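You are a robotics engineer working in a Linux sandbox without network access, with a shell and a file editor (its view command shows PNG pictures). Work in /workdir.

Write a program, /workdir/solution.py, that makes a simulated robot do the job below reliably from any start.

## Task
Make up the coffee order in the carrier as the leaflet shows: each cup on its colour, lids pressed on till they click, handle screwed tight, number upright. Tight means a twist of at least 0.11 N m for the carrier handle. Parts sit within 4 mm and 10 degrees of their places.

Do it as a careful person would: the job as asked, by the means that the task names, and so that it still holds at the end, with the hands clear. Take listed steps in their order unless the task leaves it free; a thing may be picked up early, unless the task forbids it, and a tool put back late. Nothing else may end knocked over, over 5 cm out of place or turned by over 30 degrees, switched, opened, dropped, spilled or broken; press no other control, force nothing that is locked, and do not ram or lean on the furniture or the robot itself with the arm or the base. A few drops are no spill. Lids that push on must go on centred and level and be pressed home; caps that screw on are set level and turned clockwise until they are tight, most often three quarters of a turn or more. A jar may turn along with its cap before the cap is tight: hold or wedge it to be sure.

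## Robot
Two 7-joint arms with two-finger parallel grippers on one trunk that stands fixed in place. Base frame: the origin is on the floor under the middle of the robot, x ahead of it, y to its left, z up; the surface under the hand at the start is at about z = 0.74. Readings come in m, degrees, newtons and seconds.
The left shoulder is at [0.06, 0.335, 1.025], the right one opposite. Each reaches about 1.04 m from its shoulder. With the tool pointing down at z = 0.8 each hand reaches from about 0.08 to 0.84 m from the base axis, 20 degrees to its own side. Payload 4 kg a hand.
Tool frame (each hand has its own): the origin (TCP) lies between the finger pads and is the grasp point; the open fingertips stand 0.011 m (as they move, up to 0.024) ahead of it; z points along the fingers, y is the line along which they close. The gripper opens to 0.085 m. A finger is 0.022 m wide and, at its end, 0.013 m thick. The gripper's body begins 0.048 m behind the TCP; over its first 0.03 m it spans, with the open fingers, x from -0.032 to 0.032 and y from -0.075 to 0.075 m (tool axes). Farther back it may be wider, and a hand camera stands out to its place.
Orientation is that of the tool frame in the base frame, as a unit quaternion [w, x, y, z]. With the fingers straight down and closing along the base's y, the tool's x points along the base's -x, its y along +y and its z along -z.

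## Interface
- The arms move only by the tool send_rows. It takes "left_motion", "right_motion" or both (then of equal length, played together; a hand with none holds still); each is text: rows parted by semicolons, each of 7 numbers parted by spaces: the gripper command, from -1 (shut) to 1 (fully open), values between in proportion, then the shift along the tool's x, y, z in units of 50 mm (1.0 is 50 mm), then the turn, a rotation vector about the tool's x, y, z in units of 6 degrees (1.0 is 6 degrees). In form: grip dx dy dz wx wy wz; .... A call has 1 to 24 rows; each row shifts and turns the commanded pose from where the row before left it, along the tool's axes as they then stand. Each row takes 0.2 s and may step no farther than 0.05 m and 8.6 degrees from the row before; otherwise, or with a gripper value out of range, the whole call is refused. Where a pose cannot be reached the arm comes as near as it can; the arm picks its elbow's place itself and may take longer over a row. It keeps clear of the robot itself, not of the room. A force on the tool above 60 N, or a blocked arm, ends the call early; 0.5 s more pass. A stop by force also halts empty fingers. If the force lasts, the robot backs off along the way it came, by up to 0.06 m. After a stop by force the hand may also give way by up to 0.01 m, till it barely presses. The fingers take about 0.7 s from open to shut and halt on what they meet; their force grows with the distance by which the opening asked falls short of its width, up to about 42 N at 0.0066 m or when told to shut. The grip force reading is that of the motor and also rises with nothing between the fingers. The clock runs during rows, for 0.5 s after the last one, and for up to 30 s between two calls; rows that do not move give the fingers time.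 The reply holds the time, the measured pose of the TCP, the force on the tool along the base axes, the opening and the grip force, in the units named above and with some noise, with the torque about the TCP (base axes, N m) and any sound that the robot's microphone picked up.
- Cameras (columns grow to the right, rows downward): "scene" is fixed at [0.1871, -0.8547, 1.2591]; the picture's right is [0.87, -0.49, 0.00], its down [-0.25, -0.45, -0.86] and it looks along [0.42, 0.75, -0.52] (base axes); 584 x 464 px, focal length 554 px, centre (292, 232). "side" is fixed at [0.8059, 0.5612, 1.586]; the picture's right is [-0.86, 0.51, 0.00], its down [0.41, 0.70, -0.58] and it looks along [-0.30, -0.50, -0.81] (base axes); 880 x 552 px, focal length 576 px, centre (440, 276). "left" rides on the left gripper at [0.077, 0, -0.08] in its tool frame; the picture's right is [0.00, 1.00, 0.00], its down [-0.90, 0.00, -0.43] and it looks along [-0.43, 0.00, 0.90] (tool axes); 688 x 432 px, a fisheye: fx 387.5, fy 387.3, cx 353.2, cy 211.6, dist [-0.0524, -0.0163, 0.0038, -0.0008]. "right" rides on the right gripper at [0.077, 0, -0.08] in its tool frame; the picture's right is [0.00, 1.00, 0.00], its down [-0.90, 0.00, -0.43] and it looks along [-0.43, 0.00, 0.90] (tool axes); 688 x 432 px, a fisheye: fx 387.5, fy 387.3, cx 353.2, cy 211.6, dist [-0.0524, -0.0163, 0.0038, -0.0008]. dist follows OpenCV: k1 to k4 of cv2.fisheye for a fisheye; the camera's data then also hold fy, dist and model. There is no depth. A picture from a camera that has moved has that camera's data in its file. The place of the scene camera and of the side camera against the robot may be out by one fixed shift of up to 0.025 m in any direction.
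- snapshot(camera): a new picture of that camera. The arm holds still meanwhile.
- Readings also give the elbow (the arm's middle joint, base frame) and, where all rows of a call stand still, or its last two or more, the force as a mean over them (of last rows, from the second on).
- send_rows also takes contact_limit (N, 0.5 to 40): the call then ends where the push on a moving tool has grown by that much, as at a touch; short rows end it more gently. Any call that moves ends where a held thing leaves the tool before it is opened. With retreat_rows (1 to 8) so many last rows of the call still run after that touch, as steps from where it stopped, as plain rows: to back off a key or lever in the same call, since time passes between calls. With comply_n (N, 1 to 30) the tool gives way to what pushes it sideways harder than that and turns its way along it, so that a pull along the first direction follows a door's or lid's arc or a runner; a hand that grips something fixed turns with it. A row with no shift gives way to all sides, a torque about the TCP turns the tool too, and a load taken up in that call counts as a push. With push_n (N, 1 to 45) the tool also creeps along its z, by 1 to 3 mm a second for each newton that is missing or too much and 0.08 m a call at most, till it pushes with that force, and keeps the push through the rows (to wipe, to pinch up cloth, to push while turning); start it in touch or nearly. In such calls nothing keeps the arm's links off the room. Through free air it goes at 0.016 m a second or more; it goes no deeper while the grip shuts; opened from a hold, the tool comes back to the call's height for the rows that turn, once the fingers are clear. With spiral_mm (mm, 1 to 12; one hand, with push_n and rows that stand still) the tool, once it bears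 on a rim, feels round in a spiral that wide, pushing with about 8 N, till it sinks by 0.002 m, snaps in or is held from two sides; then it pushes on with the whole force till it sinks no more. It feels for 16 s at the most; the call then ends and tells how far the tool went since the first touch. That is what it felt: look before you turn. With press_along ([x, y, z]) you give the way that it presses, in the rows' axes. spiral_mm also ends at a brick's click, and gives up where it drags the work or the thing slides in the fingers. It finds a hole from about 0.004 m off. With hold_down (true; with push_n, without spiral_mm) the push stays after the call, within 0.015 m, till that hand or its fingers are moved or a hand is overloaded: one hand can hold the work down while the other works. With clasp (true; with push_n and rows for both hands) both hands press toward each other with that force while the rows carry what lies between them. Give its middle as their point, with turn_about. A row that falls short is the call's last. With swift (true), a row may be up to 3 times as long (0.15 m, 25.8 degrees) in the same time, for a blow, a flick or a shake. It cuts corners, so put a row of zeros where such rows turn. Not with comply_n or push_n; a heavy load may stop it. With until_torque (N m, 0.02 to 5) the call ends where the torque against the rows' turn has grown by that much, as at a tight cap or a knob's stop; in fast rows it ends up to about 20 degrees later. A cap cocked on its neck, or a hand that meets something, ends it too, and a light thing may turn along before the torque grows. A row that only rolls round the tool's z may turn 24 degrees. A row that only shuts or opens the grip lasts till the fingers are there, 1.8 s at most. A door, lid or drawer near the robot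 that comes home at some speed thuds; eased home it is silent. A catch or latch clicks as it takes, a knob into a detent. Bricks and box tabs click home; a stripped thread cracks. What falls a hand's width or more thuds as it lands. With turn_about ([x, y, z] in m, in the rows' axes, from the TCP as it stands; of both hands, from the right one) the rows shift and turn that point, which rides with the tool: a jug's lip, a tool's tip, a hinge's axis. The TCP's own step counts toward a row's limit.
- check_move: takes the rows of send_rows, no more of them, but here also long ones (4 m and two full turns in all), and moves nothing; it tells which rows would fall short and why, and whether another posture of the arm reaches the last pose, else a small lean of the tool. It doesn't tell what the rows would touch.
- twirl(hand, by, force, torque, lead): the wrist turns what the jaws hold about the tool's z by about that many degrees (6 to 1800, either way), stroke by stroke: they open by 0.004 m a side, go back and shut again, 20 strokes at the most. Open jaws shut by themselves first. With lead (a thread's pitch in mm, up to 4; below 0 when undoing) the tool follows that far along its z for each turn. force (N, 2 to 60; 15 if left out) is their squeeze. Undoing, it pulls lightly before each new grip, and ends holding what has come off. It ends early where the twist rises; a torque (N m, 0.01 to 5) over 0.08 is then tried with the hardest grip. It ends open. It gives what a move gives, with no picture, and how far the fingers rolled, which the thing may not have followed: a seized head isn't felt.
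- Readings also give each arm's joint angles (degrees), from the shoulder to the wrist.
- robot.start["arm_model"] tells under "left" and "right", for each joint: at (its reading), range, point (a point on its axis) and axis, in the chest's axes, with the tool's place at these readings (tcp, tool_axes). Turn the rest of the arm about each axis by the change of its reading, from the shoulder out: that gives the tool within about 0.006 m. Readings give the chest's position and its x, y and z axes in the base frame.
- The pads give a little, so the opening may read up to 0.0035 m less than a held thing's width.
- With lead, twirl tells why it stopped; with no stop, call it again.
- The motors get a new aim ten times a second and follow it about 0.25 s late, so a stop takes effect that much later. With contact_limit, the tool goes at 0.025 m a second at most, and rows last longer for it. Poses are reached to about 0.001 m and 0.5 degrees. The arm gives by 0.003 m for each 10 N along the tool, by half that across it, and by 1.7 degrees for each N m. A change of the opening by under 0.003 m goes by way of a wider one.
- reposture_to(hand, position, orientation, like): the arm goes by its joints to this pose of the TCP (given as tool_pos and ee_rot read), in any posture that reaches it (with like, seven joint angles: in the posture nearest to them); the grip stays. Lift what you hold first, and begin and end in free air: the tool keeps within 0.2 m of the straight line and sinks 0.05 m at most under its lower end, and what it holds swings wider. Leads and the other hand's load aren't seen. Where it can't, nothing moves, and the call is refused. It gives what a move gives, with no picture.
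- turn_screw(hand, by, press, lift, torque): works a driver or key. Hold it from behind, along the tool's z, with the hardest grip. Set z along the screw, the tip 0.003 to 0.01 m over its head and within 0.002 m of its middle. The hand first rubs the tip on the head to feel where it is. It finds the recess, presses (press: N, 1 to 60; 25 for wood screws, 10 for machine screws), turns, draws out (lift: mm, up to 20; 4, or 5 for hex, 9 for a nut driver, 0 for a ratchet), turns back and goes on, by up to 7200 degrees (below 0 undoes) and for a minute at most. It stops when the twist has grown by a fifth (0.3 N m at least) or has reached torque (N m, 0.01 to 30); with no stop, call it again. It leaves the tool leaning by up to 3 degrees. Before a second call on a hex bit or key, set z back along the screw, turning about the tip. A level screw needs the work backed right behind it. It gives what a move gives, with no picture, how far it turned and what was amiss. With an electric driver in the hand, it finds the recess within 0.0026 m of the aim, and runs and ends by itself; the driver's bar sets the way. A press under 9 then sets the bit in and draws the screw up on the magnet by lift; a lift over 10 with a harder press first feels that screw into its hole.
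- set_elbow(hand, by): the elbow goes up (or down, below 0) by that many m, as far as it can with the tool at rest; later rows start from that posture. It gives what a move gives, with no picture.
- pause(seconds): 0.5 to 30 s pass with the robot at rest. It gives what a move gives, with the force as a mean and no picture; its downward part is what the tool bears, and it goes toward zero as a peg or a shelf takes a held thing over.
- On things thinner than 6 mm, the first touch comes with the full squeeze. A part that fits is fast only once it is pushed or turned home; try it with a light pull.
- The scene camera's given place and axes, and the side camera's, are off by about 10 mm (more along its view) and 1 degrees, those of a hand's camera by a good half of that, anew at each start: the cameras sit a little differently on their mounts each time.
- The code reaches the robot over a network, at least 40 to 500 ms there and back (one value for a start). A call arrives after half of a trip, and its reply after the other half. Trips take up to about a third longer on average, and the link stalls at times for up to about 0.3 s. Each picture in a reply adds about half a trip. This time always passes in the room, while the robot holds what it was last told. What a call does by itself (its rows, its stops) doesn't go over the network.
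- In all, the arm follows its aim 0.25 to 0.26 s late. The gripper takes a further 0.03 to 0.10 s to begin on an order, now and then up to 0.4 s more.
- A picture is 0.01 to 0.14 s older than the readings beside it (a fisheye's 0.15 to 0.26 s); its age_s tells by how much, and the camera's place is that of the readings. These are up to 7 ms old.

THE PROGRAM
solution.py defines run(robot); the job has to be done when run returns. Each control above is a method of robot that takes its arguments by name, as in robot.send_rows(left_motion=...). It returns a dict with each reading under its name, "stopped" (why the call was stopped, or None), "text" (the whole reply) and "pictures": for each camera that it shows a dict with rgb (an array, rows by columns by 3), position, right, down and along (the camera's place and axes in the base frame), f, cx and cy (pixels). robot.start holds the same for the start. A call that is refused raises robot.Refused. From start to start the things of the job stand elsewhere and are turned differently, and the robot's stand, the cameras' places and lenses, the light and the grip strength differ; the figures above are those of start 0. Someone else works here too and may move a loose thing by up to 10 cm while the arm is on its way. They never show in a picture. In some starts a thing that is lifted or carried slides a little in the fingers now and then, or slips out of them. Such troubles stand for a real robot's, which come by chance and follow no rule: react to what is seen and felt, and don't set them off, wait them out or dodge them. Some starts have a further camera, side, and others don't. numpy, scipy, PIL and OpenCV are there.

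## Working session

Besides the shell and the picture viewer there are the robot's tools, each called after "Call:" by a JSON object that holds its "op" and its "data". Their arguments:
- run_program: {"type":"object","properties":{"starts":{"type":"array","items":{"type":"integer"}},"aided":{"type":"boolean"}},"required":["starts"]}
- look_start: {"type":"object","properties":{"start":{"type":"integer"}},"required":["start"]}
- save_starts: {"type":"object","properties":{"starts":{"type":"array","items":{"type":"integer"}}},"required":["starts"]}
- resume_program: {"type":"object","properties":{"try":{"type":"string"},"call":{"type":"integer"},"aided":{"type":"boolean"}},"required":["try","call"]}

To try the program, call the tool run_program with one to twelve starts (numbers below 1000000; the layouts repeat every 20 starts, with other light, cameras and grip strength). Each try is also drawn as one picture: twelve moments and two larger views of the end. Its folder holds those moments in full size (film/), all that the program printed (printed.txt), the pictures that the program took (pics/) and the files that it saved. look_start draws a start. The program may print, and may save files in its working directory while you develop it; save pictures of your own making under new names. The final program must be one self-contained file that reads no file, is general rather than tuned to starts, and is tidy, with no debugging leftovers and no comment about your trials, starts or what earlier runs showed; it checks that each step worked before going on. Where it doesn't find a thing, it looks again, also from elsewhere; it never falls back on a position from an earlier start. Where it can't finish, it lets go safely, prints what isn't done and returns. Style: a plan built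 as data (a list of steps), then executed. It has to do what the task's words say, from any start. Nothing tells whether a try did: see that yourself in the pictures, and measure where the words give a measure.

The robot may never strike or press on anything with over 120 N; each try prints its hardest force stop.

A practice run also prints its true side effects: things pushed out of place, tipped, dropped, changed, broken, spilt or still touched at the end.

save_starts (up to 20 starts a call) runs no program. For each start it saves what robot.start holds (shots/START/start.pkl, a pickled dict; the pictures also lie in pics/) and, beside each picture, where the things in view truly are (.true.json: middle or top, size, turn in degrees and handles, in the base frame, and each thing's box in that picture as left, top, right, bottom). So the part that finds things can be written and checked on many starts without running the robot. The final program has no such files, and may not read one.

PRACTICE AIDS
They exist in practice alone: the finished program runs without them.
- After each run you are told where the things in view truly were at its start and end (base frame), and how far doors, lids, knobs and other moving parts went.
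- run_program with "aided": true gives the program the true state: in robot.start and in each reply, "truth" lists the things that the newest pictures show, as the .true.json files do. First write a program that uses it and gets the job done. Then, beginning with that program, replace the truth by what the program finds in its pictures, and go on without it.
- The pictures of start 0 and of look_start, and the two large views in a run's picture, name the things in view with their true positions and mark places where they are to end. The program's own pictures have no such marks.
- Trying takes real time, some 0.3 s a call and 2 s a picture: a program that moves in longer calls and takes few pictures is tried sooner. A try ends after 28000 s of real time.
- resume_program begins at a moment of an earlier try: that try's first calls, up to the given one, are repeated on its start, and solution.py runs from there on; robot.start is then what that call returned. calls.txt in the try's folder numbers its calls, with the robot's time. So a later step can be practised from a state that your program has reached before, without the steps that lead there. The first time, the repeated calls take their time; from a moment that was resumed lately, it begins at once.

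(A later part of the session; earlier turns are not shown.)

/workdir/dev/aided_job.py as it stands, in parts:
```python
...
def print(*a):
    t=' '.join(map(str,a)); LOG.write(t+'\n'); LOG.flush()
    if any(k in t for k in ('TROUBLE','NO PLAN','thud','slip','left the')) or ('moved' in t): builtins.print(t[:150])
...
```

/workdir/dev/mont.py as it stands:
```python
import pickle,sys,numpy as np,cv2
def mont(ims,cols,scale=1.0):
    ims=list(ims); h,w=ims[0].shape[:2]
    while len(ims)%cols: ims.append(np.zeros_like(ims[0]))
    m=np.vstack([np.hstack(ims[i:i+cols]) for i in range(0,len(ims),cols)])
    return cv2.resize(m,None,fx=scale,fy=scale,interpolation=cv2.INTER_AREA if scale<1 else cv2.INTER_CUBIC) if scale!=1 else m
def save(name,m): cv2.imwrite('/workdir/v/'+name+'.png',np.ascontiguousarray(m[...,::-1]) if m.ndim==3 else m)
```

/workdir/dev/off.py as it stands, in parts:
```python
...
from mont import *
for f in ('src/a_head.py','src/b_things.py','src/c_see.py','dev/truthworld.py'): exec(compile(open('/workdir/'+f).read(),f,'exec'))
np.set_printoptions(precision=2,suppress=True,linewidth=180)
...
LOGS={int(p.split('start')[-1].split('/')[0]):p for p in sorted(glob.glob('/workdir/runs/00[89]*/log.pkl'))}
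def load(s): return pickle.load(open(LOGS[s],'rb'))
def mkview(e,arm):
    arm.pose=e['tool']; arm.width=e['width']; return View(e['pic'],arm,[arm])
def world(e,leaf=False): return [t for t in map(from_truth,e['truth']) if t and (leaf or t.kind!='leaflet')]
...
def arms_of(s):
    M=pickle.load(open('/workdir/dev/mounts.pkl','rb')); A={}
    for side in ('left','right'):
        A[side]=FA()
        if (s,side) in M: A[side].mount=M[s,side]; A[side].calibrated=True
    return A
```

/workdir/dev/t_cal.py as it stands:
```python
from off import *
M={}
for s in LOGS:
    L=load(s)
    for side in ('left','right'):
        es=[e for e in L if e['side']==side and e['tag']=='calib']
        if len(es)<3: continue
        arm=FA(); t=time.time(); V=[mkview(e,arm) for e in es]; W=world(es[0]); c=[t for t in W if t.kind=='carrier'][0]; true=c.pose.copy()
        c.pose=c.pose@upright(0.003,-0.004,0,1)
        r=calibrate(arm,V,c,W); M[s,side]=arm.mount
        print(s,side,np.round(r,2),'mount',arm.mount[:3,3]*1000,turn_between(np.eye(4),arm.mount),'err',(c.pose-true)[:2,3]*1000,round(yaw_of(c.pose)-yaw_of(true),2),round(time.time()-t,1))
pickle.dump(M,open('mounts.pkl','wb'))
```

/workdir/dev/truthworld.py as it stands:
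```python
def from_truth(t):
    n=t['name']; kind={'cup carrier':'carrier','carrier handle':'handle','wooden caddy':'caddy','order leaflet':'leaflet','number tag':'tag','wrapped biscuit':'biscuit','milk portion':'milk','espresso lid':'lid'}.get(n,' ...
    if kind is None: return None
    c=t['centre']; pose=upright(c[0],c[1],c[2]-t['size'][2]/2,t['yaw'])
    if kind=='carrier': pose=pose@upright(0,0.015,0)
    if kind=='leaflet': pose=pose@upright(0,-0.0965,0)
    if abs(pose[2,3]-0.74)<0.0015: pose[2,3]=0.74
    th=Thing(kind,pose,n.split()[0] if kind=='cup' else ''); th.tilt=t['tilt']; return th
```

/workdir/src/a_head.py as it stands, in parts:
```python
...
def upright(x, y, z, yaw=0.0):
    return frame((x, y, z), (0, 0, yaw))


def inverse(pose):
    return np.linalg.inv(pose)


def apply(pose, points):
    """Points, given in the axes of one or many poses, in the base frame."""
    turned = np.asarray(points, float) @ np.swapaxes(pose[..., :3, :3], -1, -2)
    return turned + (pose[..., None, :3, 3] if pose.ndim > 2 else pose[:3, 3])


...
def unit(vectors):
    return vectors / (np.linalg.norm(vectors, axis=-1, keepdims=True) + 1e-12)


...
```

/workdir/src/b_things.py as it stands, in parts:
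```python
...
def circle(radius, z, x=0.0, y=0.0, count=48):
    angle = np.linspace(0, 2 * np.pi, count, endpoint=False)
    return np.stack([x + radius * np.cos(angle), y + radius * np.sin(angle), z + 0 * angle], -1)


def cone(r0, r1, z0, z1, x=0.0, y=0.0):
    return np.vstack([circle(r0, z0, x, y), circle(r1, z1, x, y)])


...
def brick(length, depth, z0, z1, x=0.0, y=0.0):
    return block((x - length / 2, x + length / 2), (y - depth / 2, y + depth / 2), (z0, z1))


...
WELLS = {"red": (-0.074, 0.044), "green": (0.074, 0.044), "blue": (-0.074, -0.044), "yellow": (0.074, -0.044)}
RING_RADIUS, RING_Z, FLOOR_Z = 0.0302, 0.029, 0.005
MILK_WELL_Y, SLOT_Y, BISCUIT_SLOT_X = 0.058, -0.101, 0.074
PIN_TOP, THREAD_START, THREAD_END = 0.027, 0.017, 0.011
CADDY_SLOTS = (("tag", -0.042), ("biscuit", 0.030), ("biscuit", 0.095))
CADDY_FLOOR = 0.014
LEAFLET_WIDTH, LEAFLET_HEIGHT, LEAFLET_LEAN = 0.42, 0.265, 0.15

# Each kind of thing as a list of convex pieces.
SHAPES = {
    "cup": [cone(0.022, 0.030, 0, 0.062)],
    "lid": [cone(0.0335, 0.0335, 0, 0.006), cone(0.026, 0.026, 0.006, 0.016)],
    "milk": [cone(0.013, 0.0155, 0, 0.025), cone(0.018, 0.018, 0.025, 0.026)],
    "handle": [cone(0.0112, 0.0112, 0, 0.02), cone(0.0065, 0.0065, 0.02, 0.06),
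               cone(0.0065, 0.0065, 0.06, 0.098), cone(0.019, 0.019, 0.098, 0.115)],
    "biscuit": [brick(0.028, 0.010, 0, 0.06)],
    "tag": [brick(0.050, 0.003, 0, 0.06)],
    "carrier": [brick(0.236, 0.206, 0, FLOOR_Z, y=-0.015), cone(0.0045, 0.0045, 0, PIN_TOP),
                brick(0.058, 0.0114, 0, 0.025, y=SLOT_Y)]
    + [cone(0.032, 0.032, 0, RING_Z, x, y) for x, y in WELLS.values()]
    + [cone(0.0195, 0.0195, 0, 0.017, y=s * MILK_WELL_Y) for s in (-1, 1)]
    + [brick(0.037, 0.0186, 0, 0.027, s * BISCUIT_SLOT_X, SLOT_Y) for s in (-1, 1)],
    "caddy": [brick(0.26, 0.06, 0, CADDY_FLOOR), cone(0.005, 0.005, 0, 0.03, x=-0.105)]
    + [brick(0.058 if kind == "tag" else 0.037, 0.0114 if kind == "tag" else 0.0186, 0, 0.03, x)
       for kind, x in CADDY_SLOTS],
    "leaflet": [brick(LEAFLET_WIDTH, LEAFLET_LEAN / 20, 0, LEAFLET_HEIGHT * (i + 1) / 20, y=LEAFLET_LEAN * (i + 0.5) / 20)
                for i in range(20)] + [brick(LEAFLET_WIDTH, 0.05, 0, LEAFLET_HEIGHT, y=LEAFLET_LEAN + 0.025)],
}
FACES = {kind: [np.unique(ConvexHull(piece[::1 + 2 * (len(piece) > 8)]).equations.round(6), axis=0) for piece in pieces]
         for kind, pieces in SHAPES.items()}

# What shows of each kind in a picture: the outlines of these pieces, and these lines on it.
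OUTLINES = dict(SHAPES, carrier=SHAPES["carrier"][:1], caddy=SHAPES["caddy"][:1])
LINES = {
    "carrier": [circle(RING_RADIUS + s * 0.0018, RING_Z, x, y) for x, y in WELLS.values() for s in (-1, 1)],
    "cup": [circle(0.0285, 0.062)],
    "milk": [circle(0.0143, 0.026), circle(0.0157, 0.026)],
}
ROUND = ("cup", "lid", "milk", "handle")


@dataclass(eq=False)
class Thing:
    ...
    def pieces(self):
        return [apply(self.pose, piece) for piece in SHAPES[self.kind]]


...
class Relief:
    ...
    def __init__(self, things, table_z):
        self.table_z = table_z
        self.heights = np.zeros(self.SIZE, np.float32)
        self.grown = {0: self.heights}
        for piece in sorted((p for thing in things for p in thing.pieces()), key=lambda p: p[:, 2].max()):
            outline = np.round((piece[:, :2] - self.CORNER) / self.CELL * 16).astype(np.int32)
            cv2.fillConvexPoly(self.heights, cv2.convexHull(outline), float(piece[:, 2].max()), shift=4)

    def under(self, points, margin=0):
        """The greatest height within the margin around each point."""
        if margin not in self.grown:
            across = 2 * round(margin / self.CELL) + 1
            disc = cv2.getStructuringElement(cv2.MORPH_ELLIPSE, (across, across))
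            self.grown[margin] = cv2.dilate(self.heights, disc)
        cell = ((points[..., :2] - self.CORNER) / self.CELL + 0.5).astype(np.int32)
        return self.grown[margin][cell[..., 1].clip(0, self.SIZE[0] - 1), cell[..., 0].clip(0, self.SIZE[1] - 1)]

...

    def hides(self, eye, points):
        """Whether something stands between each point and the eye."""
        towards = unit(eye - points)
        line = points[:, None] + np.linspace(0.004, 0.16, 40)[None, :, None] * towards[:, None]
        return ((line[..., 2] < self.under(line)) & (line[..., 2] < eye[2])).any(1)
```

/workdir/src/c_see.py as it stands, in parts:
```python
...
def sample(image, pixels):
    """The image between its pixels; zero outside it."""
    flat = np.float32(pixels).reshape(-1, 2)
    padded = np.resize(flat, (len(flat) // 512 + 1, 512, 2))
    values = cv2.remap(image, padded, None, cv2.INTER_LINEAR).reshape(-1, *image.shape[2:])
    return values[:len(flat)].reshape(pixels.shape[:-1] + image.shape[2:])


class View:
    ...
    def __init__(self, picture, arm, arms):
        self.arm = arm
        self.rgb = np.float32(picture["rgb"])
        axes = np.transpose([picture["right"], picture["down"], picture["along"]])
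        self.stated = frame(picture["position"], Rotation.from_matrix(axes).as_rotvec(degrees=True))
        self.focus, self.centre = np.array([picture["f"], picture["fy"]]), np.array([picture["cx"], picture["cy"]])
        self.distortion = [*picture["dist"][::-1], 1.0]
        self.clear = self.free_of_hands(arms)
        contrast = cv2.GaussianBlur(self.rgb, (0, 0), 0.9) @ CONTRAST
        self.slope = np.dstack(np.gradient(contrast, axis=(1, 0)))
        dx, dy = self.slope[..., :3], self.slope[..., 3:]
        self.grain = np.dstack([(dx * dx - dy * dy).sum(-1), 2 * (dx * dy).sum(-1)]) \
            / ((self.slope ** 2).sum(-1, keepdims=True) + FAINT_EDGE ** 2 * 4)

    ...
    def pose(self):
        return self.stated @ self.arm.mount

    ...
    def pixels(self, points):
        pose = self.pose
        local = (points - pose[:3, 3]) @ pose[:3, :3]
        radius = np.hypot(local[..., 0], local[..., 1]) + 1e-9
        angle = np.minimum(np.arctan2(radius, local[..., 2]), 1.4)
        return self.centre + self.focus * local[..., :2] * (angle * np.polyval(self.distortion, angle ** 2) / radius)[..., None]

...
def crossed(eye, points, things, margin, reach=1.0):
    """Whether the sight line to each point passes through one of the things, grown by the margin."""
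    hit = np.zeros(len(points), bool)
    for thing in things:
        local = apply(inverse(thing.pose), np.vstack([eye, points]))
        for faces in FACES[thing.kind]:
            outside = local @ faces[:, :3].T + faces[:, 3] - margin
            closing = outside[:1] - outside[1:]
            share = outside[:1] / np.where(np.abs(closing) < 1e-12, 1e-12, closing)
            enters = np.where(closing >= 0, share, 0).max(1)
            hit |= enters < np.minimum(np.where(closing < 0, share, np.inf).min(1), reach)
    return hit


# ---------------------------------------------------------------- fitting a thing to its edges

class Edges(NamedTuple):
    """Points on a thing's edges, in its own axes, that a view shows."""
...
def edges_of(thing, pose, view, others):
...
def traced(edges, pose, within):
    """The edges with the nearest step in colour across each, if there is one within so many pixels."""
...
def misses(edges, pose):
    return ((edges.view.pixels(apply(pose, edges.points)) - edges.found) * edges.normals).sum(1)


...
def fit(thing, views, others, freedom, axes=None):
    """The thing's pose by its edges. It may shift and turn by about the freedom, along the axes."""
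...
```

View /workdir/v/a.png

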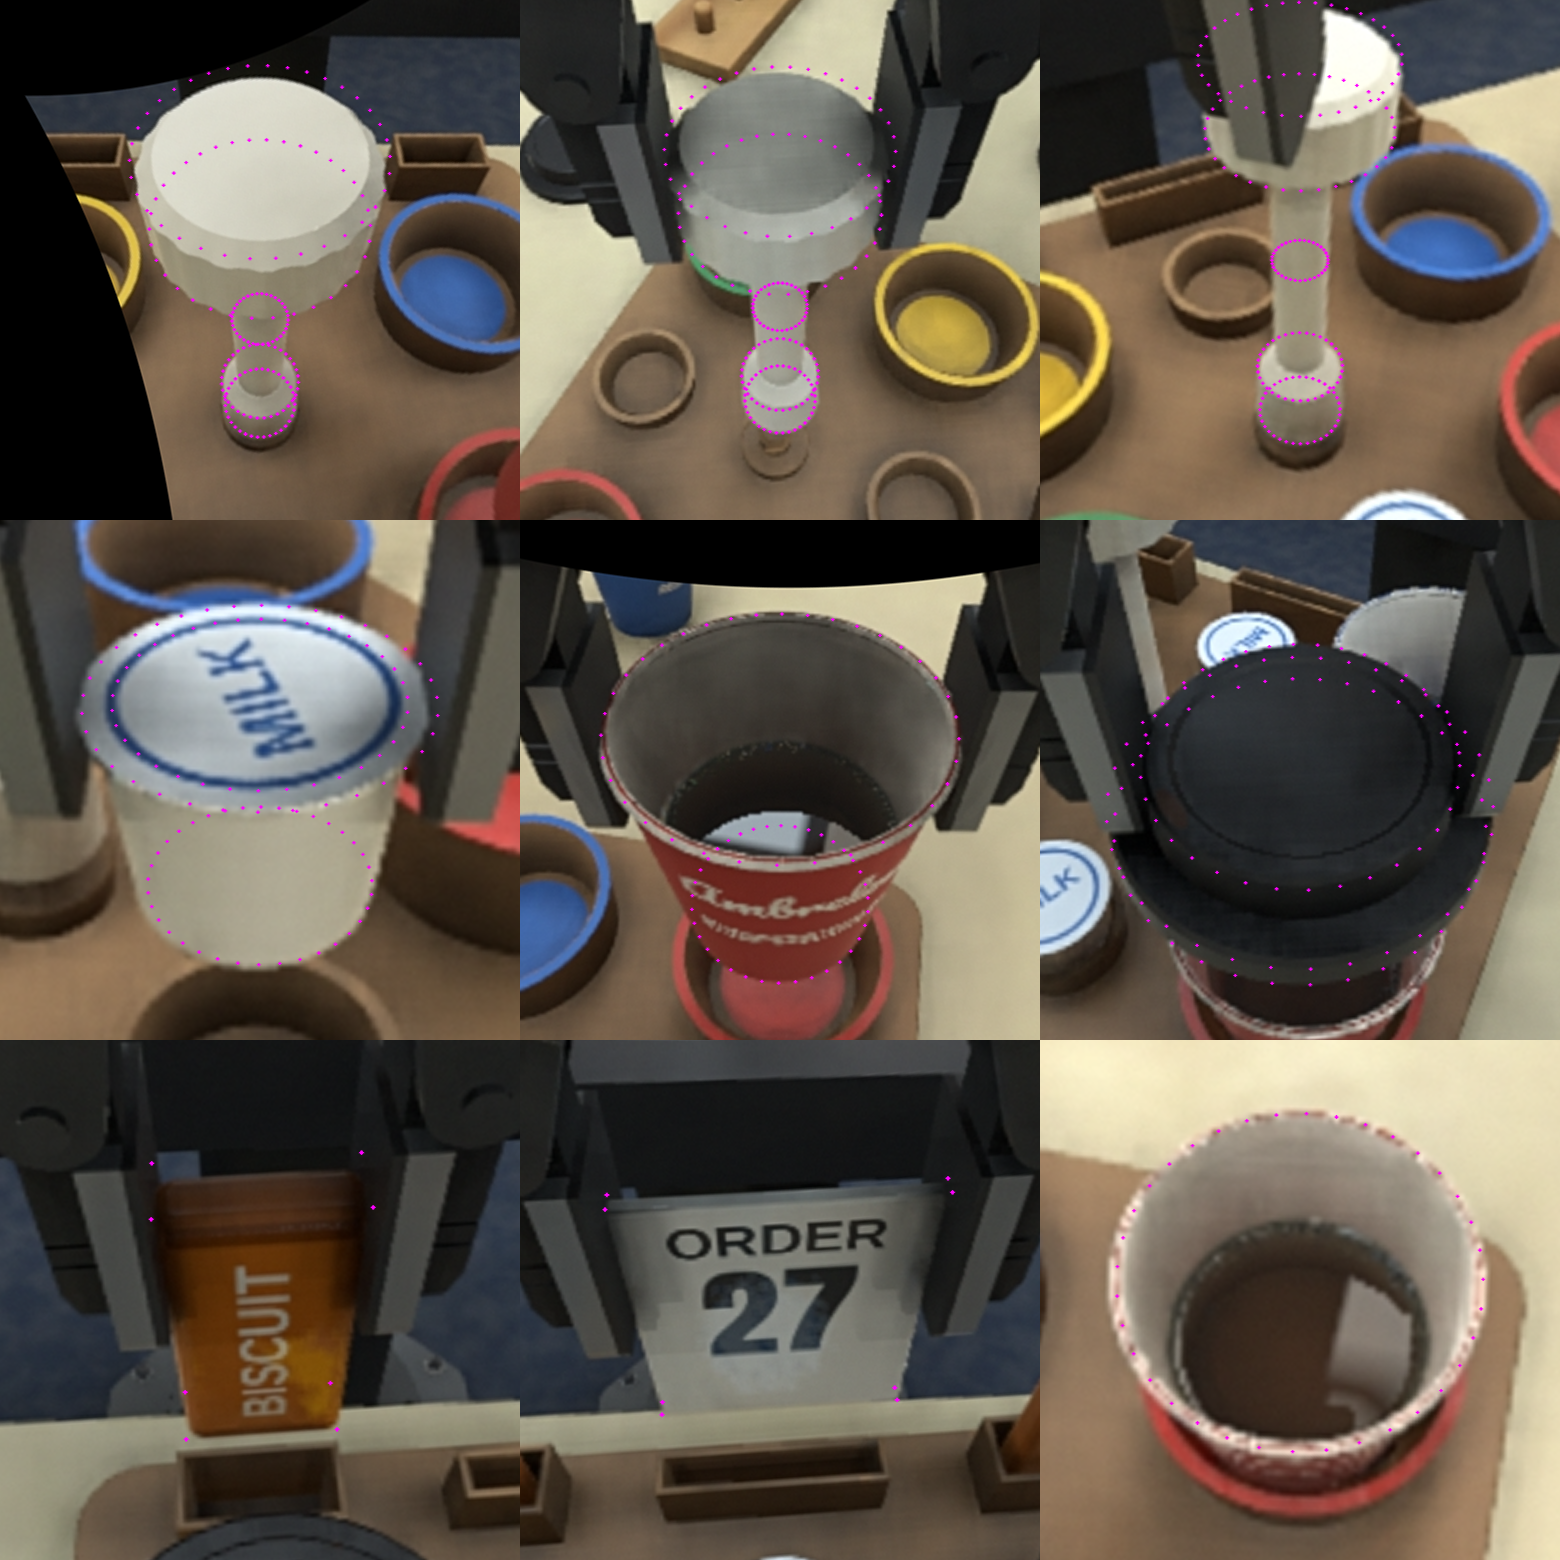

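```bash
cd /workdir/dev; cat > t_shape2.py <<'E'
from off import *
def pillow(l,d,h,r): return np.vstack([brick(l,d-2*r,r,h-r),brick(l-2*r,d,r,h-r),brick(l-2*r,d-2*r,0,h)])
P={'handle':dict(r0=.0112,z0=.02,rs=.0065,rk=.0185,zk0=.098,zk1=.112,rt=.0162),
   'milk':dict(r0=.013,r1=.016,rt=.0178,ra=.014,rb=.0152),
   'cup':dict(r0=.022,r1=.0298,rb=.031,zb=.061,ri=.029),
   'lid':dict(r=.0335,h=.006,rt=.0255),
   'biscuit':dict(l=.028,d=.010,h=.06,r=.001),'tag':dict(l=.05,d=.003,h=.06)}
def build(k,p):
    globals().update({'_'+a:b for a,b in p.items()})
    if k=='handle': S=[cone(_r0,_r0,0,_z0),cone(_rs,_rs,_z0,.06),cone(_rs,_rs,.06,_zk0),np.vstack([cone(_rk,_rk,_zk0,_zk1),circle(_rt,.115)])]; Ln=[circle(_rt,.115),circle(_r0,_z0)]
    if k=='milk': S=[cone(_r0,_r1,0,.025),cone(_rt,_rt,.0253,.026)]; Ln=[circle(_ra,.026),circle(_rb,.026),circle(_rt,.026)]
    if k=='cup': S=[cone(_r0,_r1,0,.06),cone(_rb,_rb,_zb-.0005,_zb+.0005)]; Ln=[circle(_ri,.062)]
    if k=='lid': S=[cone(_r,_r,0,_h),cone(_rt,_rt,_h,.016)]; Ln=[]
    if k=='biscuit': S=[pillow(_l,_d,_h,_r)]; Ln=[]
    if k=='tag': S=[brick(_l,_d,0,_h)]; Ln=[]
    OUTLINES[k]=SHAPES[k]=S; LINES[k]=Ln; FACES[k]=[np.unique(ConvexHull(q[::1+2*(len(q)>40)]).equations.round(6),axis=0) for q in S]
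for k in P: build(k,P[k])
data={k:[] for k in P}
for s in [0,104,110,112,119]:
    L=load(s); A=arms_of(s)
    for e in L:
        if e['tag'] not in ('pick','carry','placed'): continue
        W=world(e); v=None
        for th in W:
            if th.kind in P and 0.09<np.linalg.norm(th.middle-e['pic']['position'])<0.26 and len(data[th.kind])<14*(1+[0,104,110,112,119].index(s))//2 and (th.name==e['thing'][0] or th.kind=='handle'):
                v=v or mkview(e,A[e['side']]); data[th.kind].append([v,th,W])
for k in sys.argv[1:]:
    p=P[k]
    def score():
        tot=0;n=0
        for v,th,W in data[k]:
            ed=edges_of(th,th.pose,v,[o for o in W if o is not th and np.linalg.norm(o.middle-th.middle)<0.15])
            if len(ed.points)<10: continue
            m=misses(traced(ed,th.pose,3),th.pose); tot+=np.exp(-m**2/2).sum()/len(ed.points); n+=1
        return tot/n
    for step in (0.0005,0.0003,0.00015):
        for d in data[k]: d[1].pose=fit(d[1],[d[0]],d[2],(0.001,0.001,0.0004,0.5,0.5,0.5*(k not in ROUND))).pose
        best=score()
        for a in p:
            for sg in (1,-1):
                for _ in range(3):
                    p[a]+=sg*step; build(k,p); sc=score()
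                    if sc>best+0.001: best=sc
                    else: p[a]-=sg*step; build(k,p); break
        print(k,len(data[k]),round(best,3),{a:round(b*1000,2) for a,b in p.items()},flush=True)
E
(python t_shape2.py handle milk lid > /tmp/o1 &  python t_shape2.py cup biscuit tag > /tmp/o2; wait); cat /tmp/o1 /tmp/o2
```

```text
handle 35 0.724 {'r0': 11.2, 'z0': 19.5, 'rs': 6.5, 'rk': 19.0, 'zk0': 98.5, 'zk1': 111.5, 'rt': 16.2}
handle 35 0.774 {'r0': 11.2, 'z0': 19.5, 'rs': 6.5, 'rk': 19.0, 'zk0': 98.5, 'zk1': 111.5, 'rt': 16.2}
handle 35 0.787 {'r0': 11.2, 'z0': 19.5, 'rs': 6.5, 'rk': 19.0, 'zk0': 98.5, 'zk1': 111.65, 'rt': 16.2}
milk 35 0.855 {'r0': 13.5, 'r1': 16.0, 'rt': 17.8, 'ra': 13.5, 'rb': 15.2}
milk 35 0.893 {'r0': 13.5, 'r1': 16.3, 'rt': 18.1, 'ra': 13.5, 'rb': 15.2}
milk 35 0.899 {'r0': 13.5, 'r1': 16.3, 'rt': 18.1, 'ra': 13.5, 'rb': 15.2}
lid 35 0.873 {'r': 33.5, 'h': 5.5, 'rt': 25.5}
lid 35 0.894 {'r': 33.5, 'h': 5.2, 'rt': 25.5}
lid 35 0.898 {'r': 33.5, 'h': 5.2, 'rt': 25.5}bash:  2185 Killed                     python t_shape2.py cup biscuit tag > /tmp/o2
```

```bash
cd /workdir/dev; sed -i "s/if th.kind in P and/if th.kind in sys.argv and/" t_shape2.py; python t_shape2.py cup biscuit tag
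```

```text
cup 35 0.717 {'r0': 22.0, 'r1': 29.8, 'rb': 31.0, 'zb': 61.0, 'ri': 29.0}
cup 35 0.739 {'r0': 22.0, 'r1': 29.8, 'rb': 31.0, 'zb': 61.0, 'ri': 28.7}
cup 35 0.762 {'r0': 22.0, 'r1': 29.8, 'rb': 31.0, 'zb': 61.0, 'ri': 28.7}
biscuit 35 0.57 {'l': 27.5, 'd': 10.0, 'h': 60.0, 'r': 1.0}
biscuit 35 0.639 {'l': 27.2, 'd': 10.0, 'h': 60.0, 'r': 1.0}
biscuit 35 0.685 {'l': 27.2, 'd': 9.7, 'h': 60.0, 'r': 1.0}
tag 15 0.78 {'l': 49.5, 'd': 3.0, 'h': 60.0}
tag 15 0.84 {'l': 49.5, 'd': 3.0, 'h': 60.0}
tag 15 0.847 {'l': 49.5, 'd': 2.85, 'h': 60.15}
```

```bash
cd /workdir/dev; cat > t_leaf.py <<'E'
from off import *
ims=[]
for s,i in ((104,1),(104,4),(119,1),(104,5)):
    L=load(s); A=arms_of(s); e=L[i]; v=mkview(e,A[e['side']])
    t=[t for ee in L for t in ee['truth'] if 'leaflet' in t['name']][0]; print(t)
    p=upright(t['centre'][0],t['centre'][1],0.74,t['yaw'])@upright(0,-0.0965,0); im=np.uint8(v.rgb).copy()
    for a,b,c in [((-.21,0,0),(.21,0,0),(255,0,255)),((-.21,.193,0),(.21,.193,0),(0,0,255)),((.21,0,0),(.21,.193,0),(0,0,255)),((-.21,0,0),(-.21,.193,0),(0,0,255))]+[((x,0,0),(x,y,.265),c) for x in(-.21,.21) for y,c in((.1,(255,0,0)),(.193,(0,160,0)))]:
        for q in v.pixels(apply(p,np.linspace(a,b,40))): cv2.circle(im,np.int32(q*16).tolist(),16,c,-1,cv2.LINE_AA,4)
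    ims.append(im)
save('a',mont(ims,2,1.2))
E
python t_leaf.py
```

```text
{'name': 'order leaflet', 'centre': [0.781, 0.073, 0.873], 'size': [0.42, 0.193, 0.265], 'yaw': -89.0, 'tilt': 0, 'foot_top_z': [0.74, 1.005]}
{'name': 'order leaflet', 'centre': [0.781, 0.073, 0.873], 'size': [0.42, 0.193, 0.265], 'yaw': -89.0, 'tilt': 0, 'foot_top_z': [0.74, 1.005]}
{'name': 'order leaflet', 'centre': [0.809, 0.138, 0.873], 'size': [0.42, 0.193, 0.265], 'yaw': -97.0, 'tilt': 0, 'foot_top_z': [0.74, 1.005]}
{'name': 'order leaflet', 'centre': [0.781, 0.073, 0.873], 'size': [0.42, 0.193, 0.265], 'yaw': -89.0, 'tilt': 0, 'foot_top_z': [0.74, 1.005]}
```

View /workdir/v/a.png

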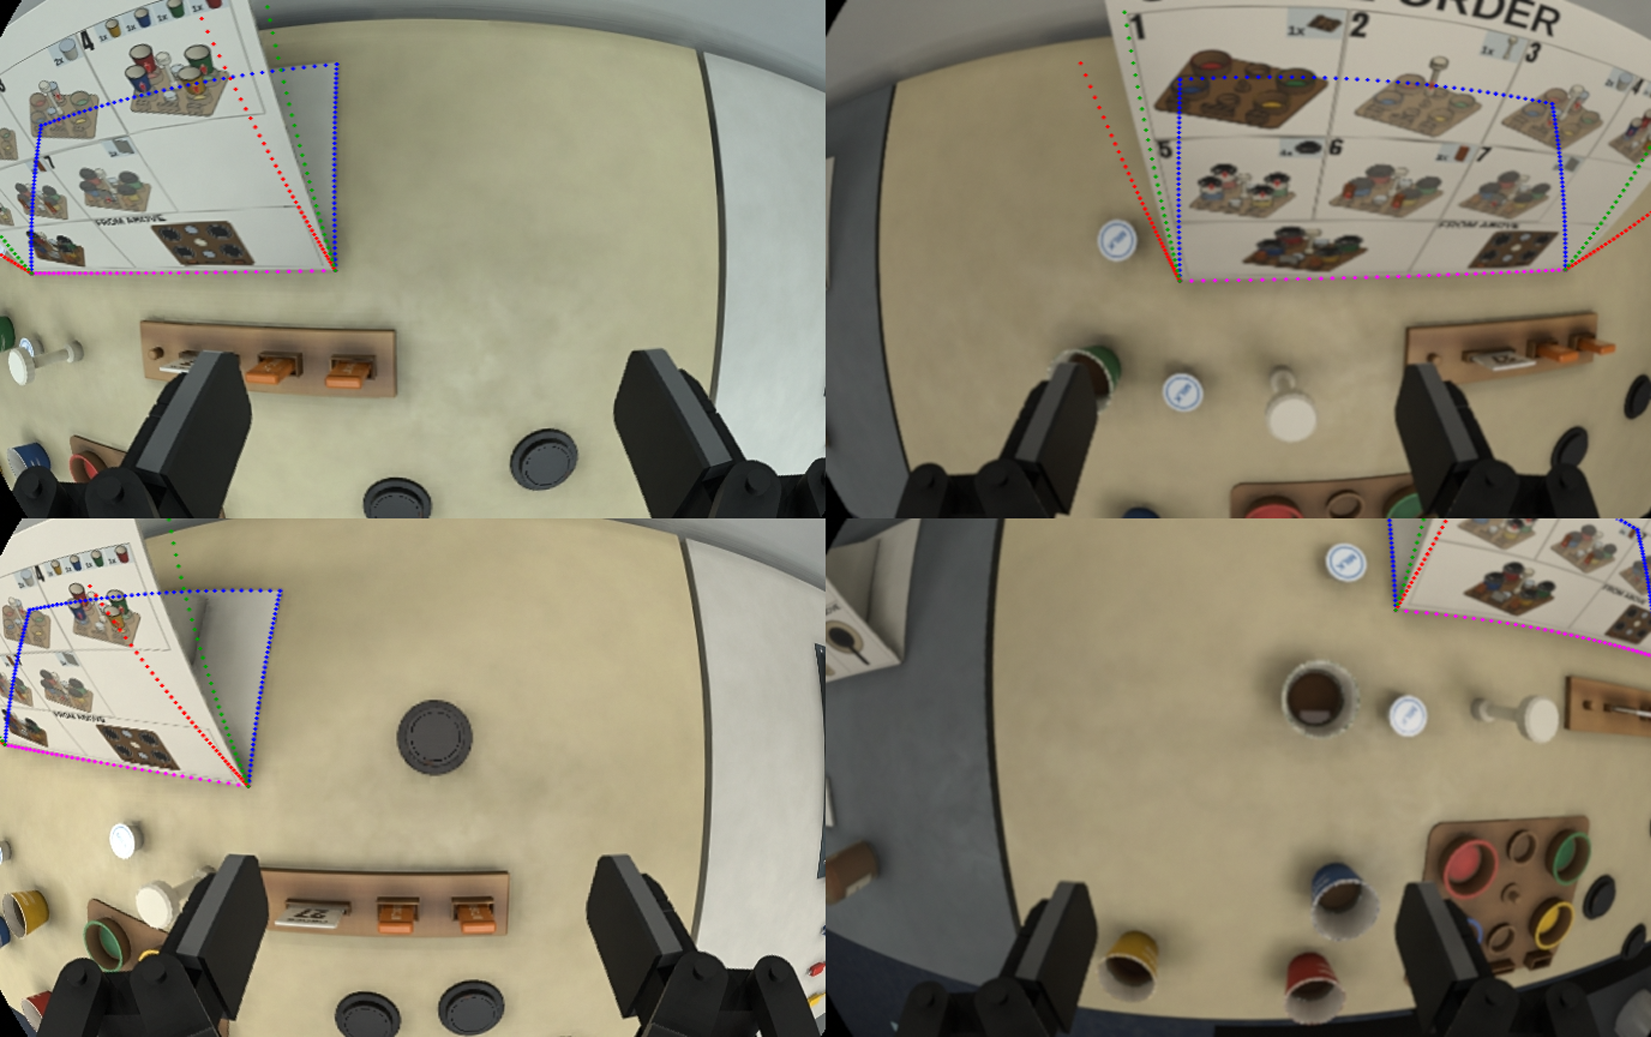

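```bash
cd /workdir; python - <<'E'
s=open('src/b_things.py').read()
a=s.index("LEAFLET_WIDTH, LEAFLET_HEIGHT"); b=s.index("ROUND = (")
s=s[:a]+'''
# Each kind of thing as a list of convex pieces.
SHAPES = {
    "cup": [cone(0.022, 0.0298, 0, 0.06), cone(0.031, 0.031, 0.0605, 0.0615)],
    "lid": [cone(0.0335, 0.0335, 0, 0.0053), cone(0.0255, 0.0255, 0.0053, 0.016)],
    "milk": [cone(0.0135, 0.0163, 0, 0.025), cone(0.018, 0.018, 0.0253, 0.026)],
    "handle": [cone(0.0112, 0.0112, 0, 0.0195), cone(0.0065, 0.0065, 0.0195, 0.0985),
               np.vstack([cone(0.019, 0.019, 0.0985, 0.1116), circle(0.0162, 0.115)])],
    "biscuit": [np.vstack([brick(0.0274, 0.0078, 0.001, 0.059), brick(0.0254, 0.0098, 0.001, 0.059),
                           brick(0.0254, 0.0078, 0, 0.06)])],
    "tag": [brick(0.0496, 0.003, 0, 0.06)],
    "carrier": [brick(0.236, 0.206, 0, FLOOR_Z, y=-0.015), cone(0.0045, 0.0045, 0, PIN_TOP),
                brick(0.058, 0.0114, 0, 0.025, y=SLOT_Y)]
    + [cone(0.032, 0.032, 0, RING_Z, x, y) for x, y in WELLS.values()]
    + [cone(0.0195, 0.0195, 0, 0.017, y=s * MILK_WELL_Y) for s in (-1, 1)]
    + [brick(0.037, 0.0186, 0, 0.027, s * BISCUIT_SLOT_X, SLOT_Y) for s in (-1, 1)],
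    "caddy": [brick(0.26, 0.06, 0, CADDY_FLOOR), cone(0.005, 0.005, 0, 0.03, x=-0.105)]
    + [brick(0.058 if kind == "tag" else 0.037, 0.0114 if kind == "tag" else 0.0186, 0, 0.033, x)
       for kind, x in CADDY_SLOTS],
    "leaflet": [np.vstack([brick(0.42, 0.193, 0, 0.002, y=0.0965), brick(0.42, 0.004, 0.262, 0.265, y=0.169)])],
}
FACES = {kind: [np.unique(ConvexHull(piece[::3] if len(piece) > 48 else piece).equations.round(6), axis=0)
                for piece in pieces] for kind, pieces in SHAPES.items()}

# What shows of each kind in a picture: the outlines of these pieces, and these lines on it.
OUTLINES = dict(SHAPES, carrier=SHAPES["carrier"][:1], caddy=SHAPES["caddy"][:1])
LINES = {
    "carrier": [circle(RING_RADIUS + s * 0.0018, RING_Z, x, y) for x, y in WELLS.values() for s in (-1, 1)],
    "cup": [circle(0.0287, 0.062)],
    "milk": [circle(radius, 0.026) for radius in (0.0135, 0.0152, 0.018)],
    "handle": [circle(0.0162, 0.115), circle(0.0112, 0.0195)],
}
'''+s[b:]
a=s.index("        for piece in sorted((p for thing"); b=s.index("    def under(")
s=s[:a]+'''        for thing in things:
            for piece, faces in zip(thing.pieces(), FACES[thing.kind]):
                outline = (piece[:, :2] - self.CORNER) / self.CELL
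                covered = cv2.fillConvexPoly(np.zeros(self.SIZE, np.uint8), cv2.convexHull(np.int32(outline * 16)), 1, shift=4)
                cells = cv2.findNonZero(covered)
                if cells is None:
                    continue
                columns, rows = cells[:, 0].T
                roof = faces @ inverse(thing.pose)
                roof = roof[roof[:, 2] > 0.2]
                below = (cells[:, 0] * self.CELL + self.CORNER) @ roof[:, :2].T + roof[:, 3] - 0.001 * (1 - roof[:, 2])
                self.heights[rows, columns] = np.maximum(self.heights[rows, columns], (-below / roof[:, 2]).min(1))

'''+s[b:]
a=s.index("    def hides(")
s=s[:a].rstrip()+"\n\n\n"
open('src/b_things.py','w').write(s)
E
cd dev; python t_cal.py >/dev/null; python t_fit.py pick carry placed; cat > t_col.py <<'E'
from off import *
S={'lid':{'dark':circle(0.02,0.016,count=8)},'milk':{'milk':circle(0.009,0.026,count=8)},'handle':{'knob':circle(0.01,0.115,count=6),'shaft':circle(0.0066,0.05,count=8)},
 'biscuit':{'orange':np.vstack([brick(.02,.0101,.04,.055),brick(.02,.002,.0601,.0602)])},'tag':{'tag':brick(.04,.0031,.045,.057)},
 'caddy':{'wood':np.array([[x,y,.0141] for x in(-.12,-.08,0,.06,.12) for y in(-.022,.022)])},
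 'carrier':dict({'brown':np.array([[x,y,.0051] for x in(-.1,-.03,.03,.1) for y in(-.082,0,.08)])},**{'floor '+c:circle(.008,.0291,*p,count=5) for c,p in WELLS.items()}),
 'leaflet':{'leaflet':np.array([[x,z*.63-.001,z] for x in np.linspace(-.2,.2,9) for z in(.004,.05,.1)])}}
rows=[]
for s in LOGS:
    L=load(s); A=arms_of(s); out=[]
    for e in L:
        if e['tag'] not in('survey','calib','pick'): continue
        v=mkview(e,A[e['side']]); W=world(e,True)
        g=np.stack(np.meshgrid(np.arange(.42,.9,.02),np.arange(-.5,.5,.02),[.74]),-1).reshape(-1,3); g=g[sample(v.clear,v.pixels(g))>.5]; g=g[~crossed(v.eye,g,W,0.02)]
        if len(g)<20: continue
        tc=sample(v.rgb,v.pixels(g)); T=np.median(tc,0); out.append((e['side'][0],T))
        if not A[e['side']].calibrated: continue
        rows+=[('table',s,c,T) for c in tc[::12]]
        for th in W:
            d=S.get(th.kind) or {th.colour:np.vstack([circle(.0235,.01,count=10),circle(.028,.045,count=10)]),'inner':circle(.02,.0621,count=8)}
            for n,p in d.items():
                p=apply(th.pose,p); px=v.pixels(p); ok=(sample(v.clear,px)>.5)&~crossed(v.eye,p,W,-0.0002)&~crossed(v.eye,p,[o for o in W if o is not th],0.002,0.97)
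                if n in WELLS: ok&=(unit(v.eye-p)*unit((p-th.pose[:3,3])*(1,1,0))).sum(1)>0.3
                if 'floor' in n: ok&=unit(v.eye-p)[:,2]>.85
                rows+=[(n,s,c,T) for c in sample(v.rgb,px)[ok]]
    for sd in 'lr':
        T=np.array([t for a,t in out if a==sd]); print(s,sd,'G',T[:,1].min().round(),T[:,1].max().round(),'R/G',np.percentile(T[:,0]/T[:,1],[0,50,100]),'B/G',np.percentile(T[:,2]/T[:,1],[0,50,100]))
pickle.dump(rows,open('col.pkl','wb'))
for n in sorted({r[0] for r in rows}):
    c=np.array([np.log((r[2]+4)/(r[3]+4)) for r in rows if r[0]==n]); q=[3,25,50,75,97]
    print(f'{n:13}',len(c),'l',np.percentile(c[:,1],q),'u',np.percentile(c[:,0]-c[:,1],q),'v',np.percentile(c[:,2]-c[:,1],q))
E
python t_col.py
```

```text
('pick', 'handle') 6 mean [-0.3  -0.01  0.    0.    0.71 88.5   0.05] sd [0.75 0.62 0.  ] max [1.38 1.18 0.01 0.  ] minsup 0.65
('carry', 'handle') 6 mean [  0.91  -0.47  -0.06   0.67   0.82 115.     0.06] sd [1.27 0.96 0.29] max [2.66 1.86 0.52 1.14] minsup 0.8
('placed', 'handle') 6 mean [ -0.35  -0.04  -0.     0.     0.81 103.17   0.05] sd [0.88 0.81 0.  ] max [1.79 1.68 0.01 0.  ] minsup 0.74
('pick', 'milk') 12 mean [  0.     0.31   0.01   0.     0.96 125.08   0.05] sd [0.53 0.56 0.13] max [1.27 1.09 0.32 0.  ] minsup 0.87
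('carry', 'milk') 12 mean [  0.56  -0.02  -0.67   0.5    0.96 184.5    0.07] sd [0.62 0.56 0.38] max [1.65 1.13 1.11 1.27] minsup 0.89
('placed', 'milk') 12 mean [  0.16  -0.01  -0.04   0.     1.   121.58   0.05] sd [0.57 0.5  0.14] max [1.25 0.94 0.31 0.  ] minsup 0.99
('pick', 'cup') 25 mean [  0.1   -0.12  -0.01   0.     0.78 108.6    0.05] sd [0.59 0.5  0.07] max [1.14 0.99 0.29 0.  ] minsup 0.51
('carry', 'cup') 24 mean [ 0.46  0.04  0.13  0.73  0.76 97.12  0.06] sd [1.08 0.37 0.8 ] max [3.79 0.86 2.6  4.37] minsup 0.41
('placed', 'cup') 24 mean [ 0.19  0.21  0.01  0.    0.82 98.04  0.05] sd [0.61 0.51 0.06] max [1.22 1.02 0.23 0.  ] minsup 0.69
('pick', 'lid') 25 mean [ 0.55  0.51 -0.03  0.    1.   67.64  0.04] sd [0.8  0.71 0.08] max [2.45 1.5  0.35 0.  ] minsup 0.91
('carry', 'lid') 24 mean [-0.57  0.17  1.04  0.84  0.78 77.5   0.06] sd [1.46 1.02 1.39] max [4.78 3.56 6.78 1.63] minsup 0.18
('placed', 'lid') 24 mean [-0.12  0.27 -0.02  0.    0.86 79.29  0.05] sd [0.84 0.66 0.04] max [1.96 1.89 0.16 0.  ] minsup 0.78
('pick', 'biscuit') 12 mean [ 0.67  0.51 -0.01  0.6   0.85 36.75  0.04] sd [0.76 0.92 0.01] max [1.71 1.48 0.04 1.43] minsup 0.76
('carry', 'biscuit') 12 mean [-1.84  0.51  1.32  1.39  0.95 51.    0.05] sd [0.89 0.93 0.58] max [3.24 1.85 2.23 1.88] minsup 0.82
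('placed', 'biscuit') 12 mean [ 0.43  0.22  0.    0.54  0.88 35.08  0.04] sd [0.65 0.87 0.02] max [1.49 1.42 0.05 1.26] minsup 0.76
('pick', 'tag') 6 mean [ 0.22  0.43 -0.01  1.1   0.86 43.83  0.05] sd [1.59 1.02 0.02] max [3.61 1.27 0.04 2.58] minsup 0.65
('carry', 'tag') 6 mean [-1.05 -0.27  1.77  0.82  0.84 66.17  0.05] sd [0.71 0.76 1.47] max [2.06 1.16 4.38 1.13] minsup 0.58
('placed', 'tag') 6 mean [ 0.26  0.67 -0.    1.12  0.75 33.5   0.05] sd [1.   0.99 0.01] max [2.03 1.6  0.02 2.  ] minsup 0.55
0 l G 203.0 248.0 R/G [1.03 1.08 1.09] B/G [0.8  0.82 0.83]
0 r G 207.0 228.0 R/G [1.02 1.03 1.03] B/G [0.84 0.85 0.86]
9 l G 236.0 254.0 R/G [1.   1.02 1.05] B/G [0.84 0.85 0.88]
9 r G 163.0 192.0 R/G [1.06 1.07 1.08] B/G [0.81 0.82 0.84]
101 l G 168.0 196.0 R/G [1.05 1.05 1.06] B/G [0.8  0.81 0.82]
101 r G 166.0 211.0 R/G [1. 1. 1.] B/G [0.84 0.84 0.85]
104 l G 132.0 161.0 R/G [1.08 1.09 1.09] B/G [0.77 0.79 0.79]
104 r G 157.0 185.0 R/G [1.   1.   1.01] B/G [0.82 0.83 0.83]
110 l G 190.0 225.0 R/G [1.03 1.04 1.04] B/G [0.81 0.82 0.83]
110 r G 196.0 231.0 R/G [1.07 1.07 1.08] B/G [0.8  0.81 0.82]
112 l G 201.0 233.0 R/G [1.04 1.05 1.05] B/G [0.81 0.82 0.83]
112 r G 180.0 208.0 R/G [1.01 1.01 1.02] B/G [0.84 0.85 0.86]
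115 l G 181.0 199.0 R/G [1.03 1.03 1.03] B/G [0.81 0.82 0.82]
115 r G 167.0 182.0 R/G [1.07 1.07 1.07] B/G [0.8 0.8 0.8]
119 l G 161.0 192.0 R/G [1.09 1.1  1.1 ] B/G [0.76 0.77 0.78]
119 r G 161.0 197.0 R/G [1.06 1.07 1.07] B/G [0.79 0.8  0.8 ]
blue          351 l [-1.56 -1.37 -1.2  -0.93 -0.34] u [-0.48 -0.4  -0.32 -0.14 -0.03] v [0.12 0.33 0.51 0.57 0.64]
brown         1011 l [-0.75 -0.62 -0.56 -0.5  -0.41] u [0.13 0.16 0.17 0.18 0.21] v [-0.15 -0.11 -0.08 -0.06 -0.03]
dark          1900 l [-1.49 -1.32 -1.19 -1.03 -0.77] u [-0.1  -0.07 -0.06 -0.04  0.03] v [0.08 0.18 0.2  0.21 0.23]
floor blue    178 l [-1.09 -0.79 -0.64 -0.55 -0.41] u [-0.46 -0.37 -0.34 -0.31  0.1 ] v [0.09 0.57 0.6  0.63 0.69]
floor green   172 l [-0.82 -0.65 -0.56 -0.5  -0.41] u [-0.49 -0.42 -0.39 -0.36 -0.11] v [-0.14 -0.1  -0.09 -0.06 -0.03]
floor red     184 l [-1.22 -0.99 -0.88 -0.79 -0.63] u [0.37 0.66 0.7  0.76 0.83] v [0.04 0.11 0.12 0.14 0.16]
floor yellow  151 l [-0.35 -0.21 -0.14 -0.06  0.02] u [0.03 0.13 0.13 0.14 0.16] v [-0.82 -0.67 -0.55 -0.47 -0.4 ]
green         293 l [-1.25 -1.05 -0.9  -0.72 -0.32] u [-0.64 -0.56 -0.48 -0.27 -0.07] v [-0.4  -0.34 -0.3  -0.19 -0.01]
inner         1548 l [-1.82 -1.07 -0.44 -0.27 -0.09] u [-0.05 -0.02 -0.01  0.04  0.28] v [-0.14  0.04  0.09  0.11  0.14]
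knob          222 l [-0.01  0.13  0.2   0.25  0.3 ] u [-0.07 -0.05 -0.04 -0.04 -0.02] v [0.11 0.12 0.13 0.14 0.17]
leaflet       225 l [-0.86 -0.28  0.04  0.13  0.18] u [-0.05 -0.04 -0.03 -0.01  0.17] v [-0.09  0.09  0.13  0.14  0.16]
milk          1078 l [-0.11  0.1   0.18  0.25  0.34] u [-0.21 -0.11 -0.09 -0.07 -0.02] v [0.15 0.19 0.22 0.24 0.38]
orange        1243 l [-1.11 -0.7  -0.44 -0.34 -0.19] u [0.21 0.35 0.41 0.46 0.54] v [-0.78 -0.5  -0.38 -0.26 -0.11]
red           402 l [-1.93 -1.72 -1.55 -1.02 -0.45] u [0.17 0.43 0.82 0.91 1.03] v [-0.11 -0.06 -0.03  0.    0.06]
shaft         316 l [-0.81 -0.35 -0.23 -0.16 -0.04] u [-0.03 -0.01  0.    0.01  0.12] v [-0.04  0.    0.02  0.04  0.12]
table         3225 l [-0.77 -0.04 -0.    0.03  0.11] u [-0.04 -0.01 -0.    0.    0.04] v [-0.03 -0.01 -0.    0.01  0.14]
tag           321 l [-0.61 -0.28 -0.19 -0.08  0.15] u [-0.04 -0.02  0.    0.03  0.14] v [-0.08  0.04  0.06  0.1   0.14]
wood          585 l [-0.55 -0.43 -0.36 -0.31 -0.24] u [0.13 0.15 0.18 0.2  0.24] v [-0.24 -0.19 -0.14 -0.09 -0.05]
yellow        303 l [-1.01 -0.84 -0.67 -0.52 -0.33] u [0.07 0.17 0.2  0.21 0.24] v [-1.24 -1.07 -0.91 -0.66 -0.16]
```

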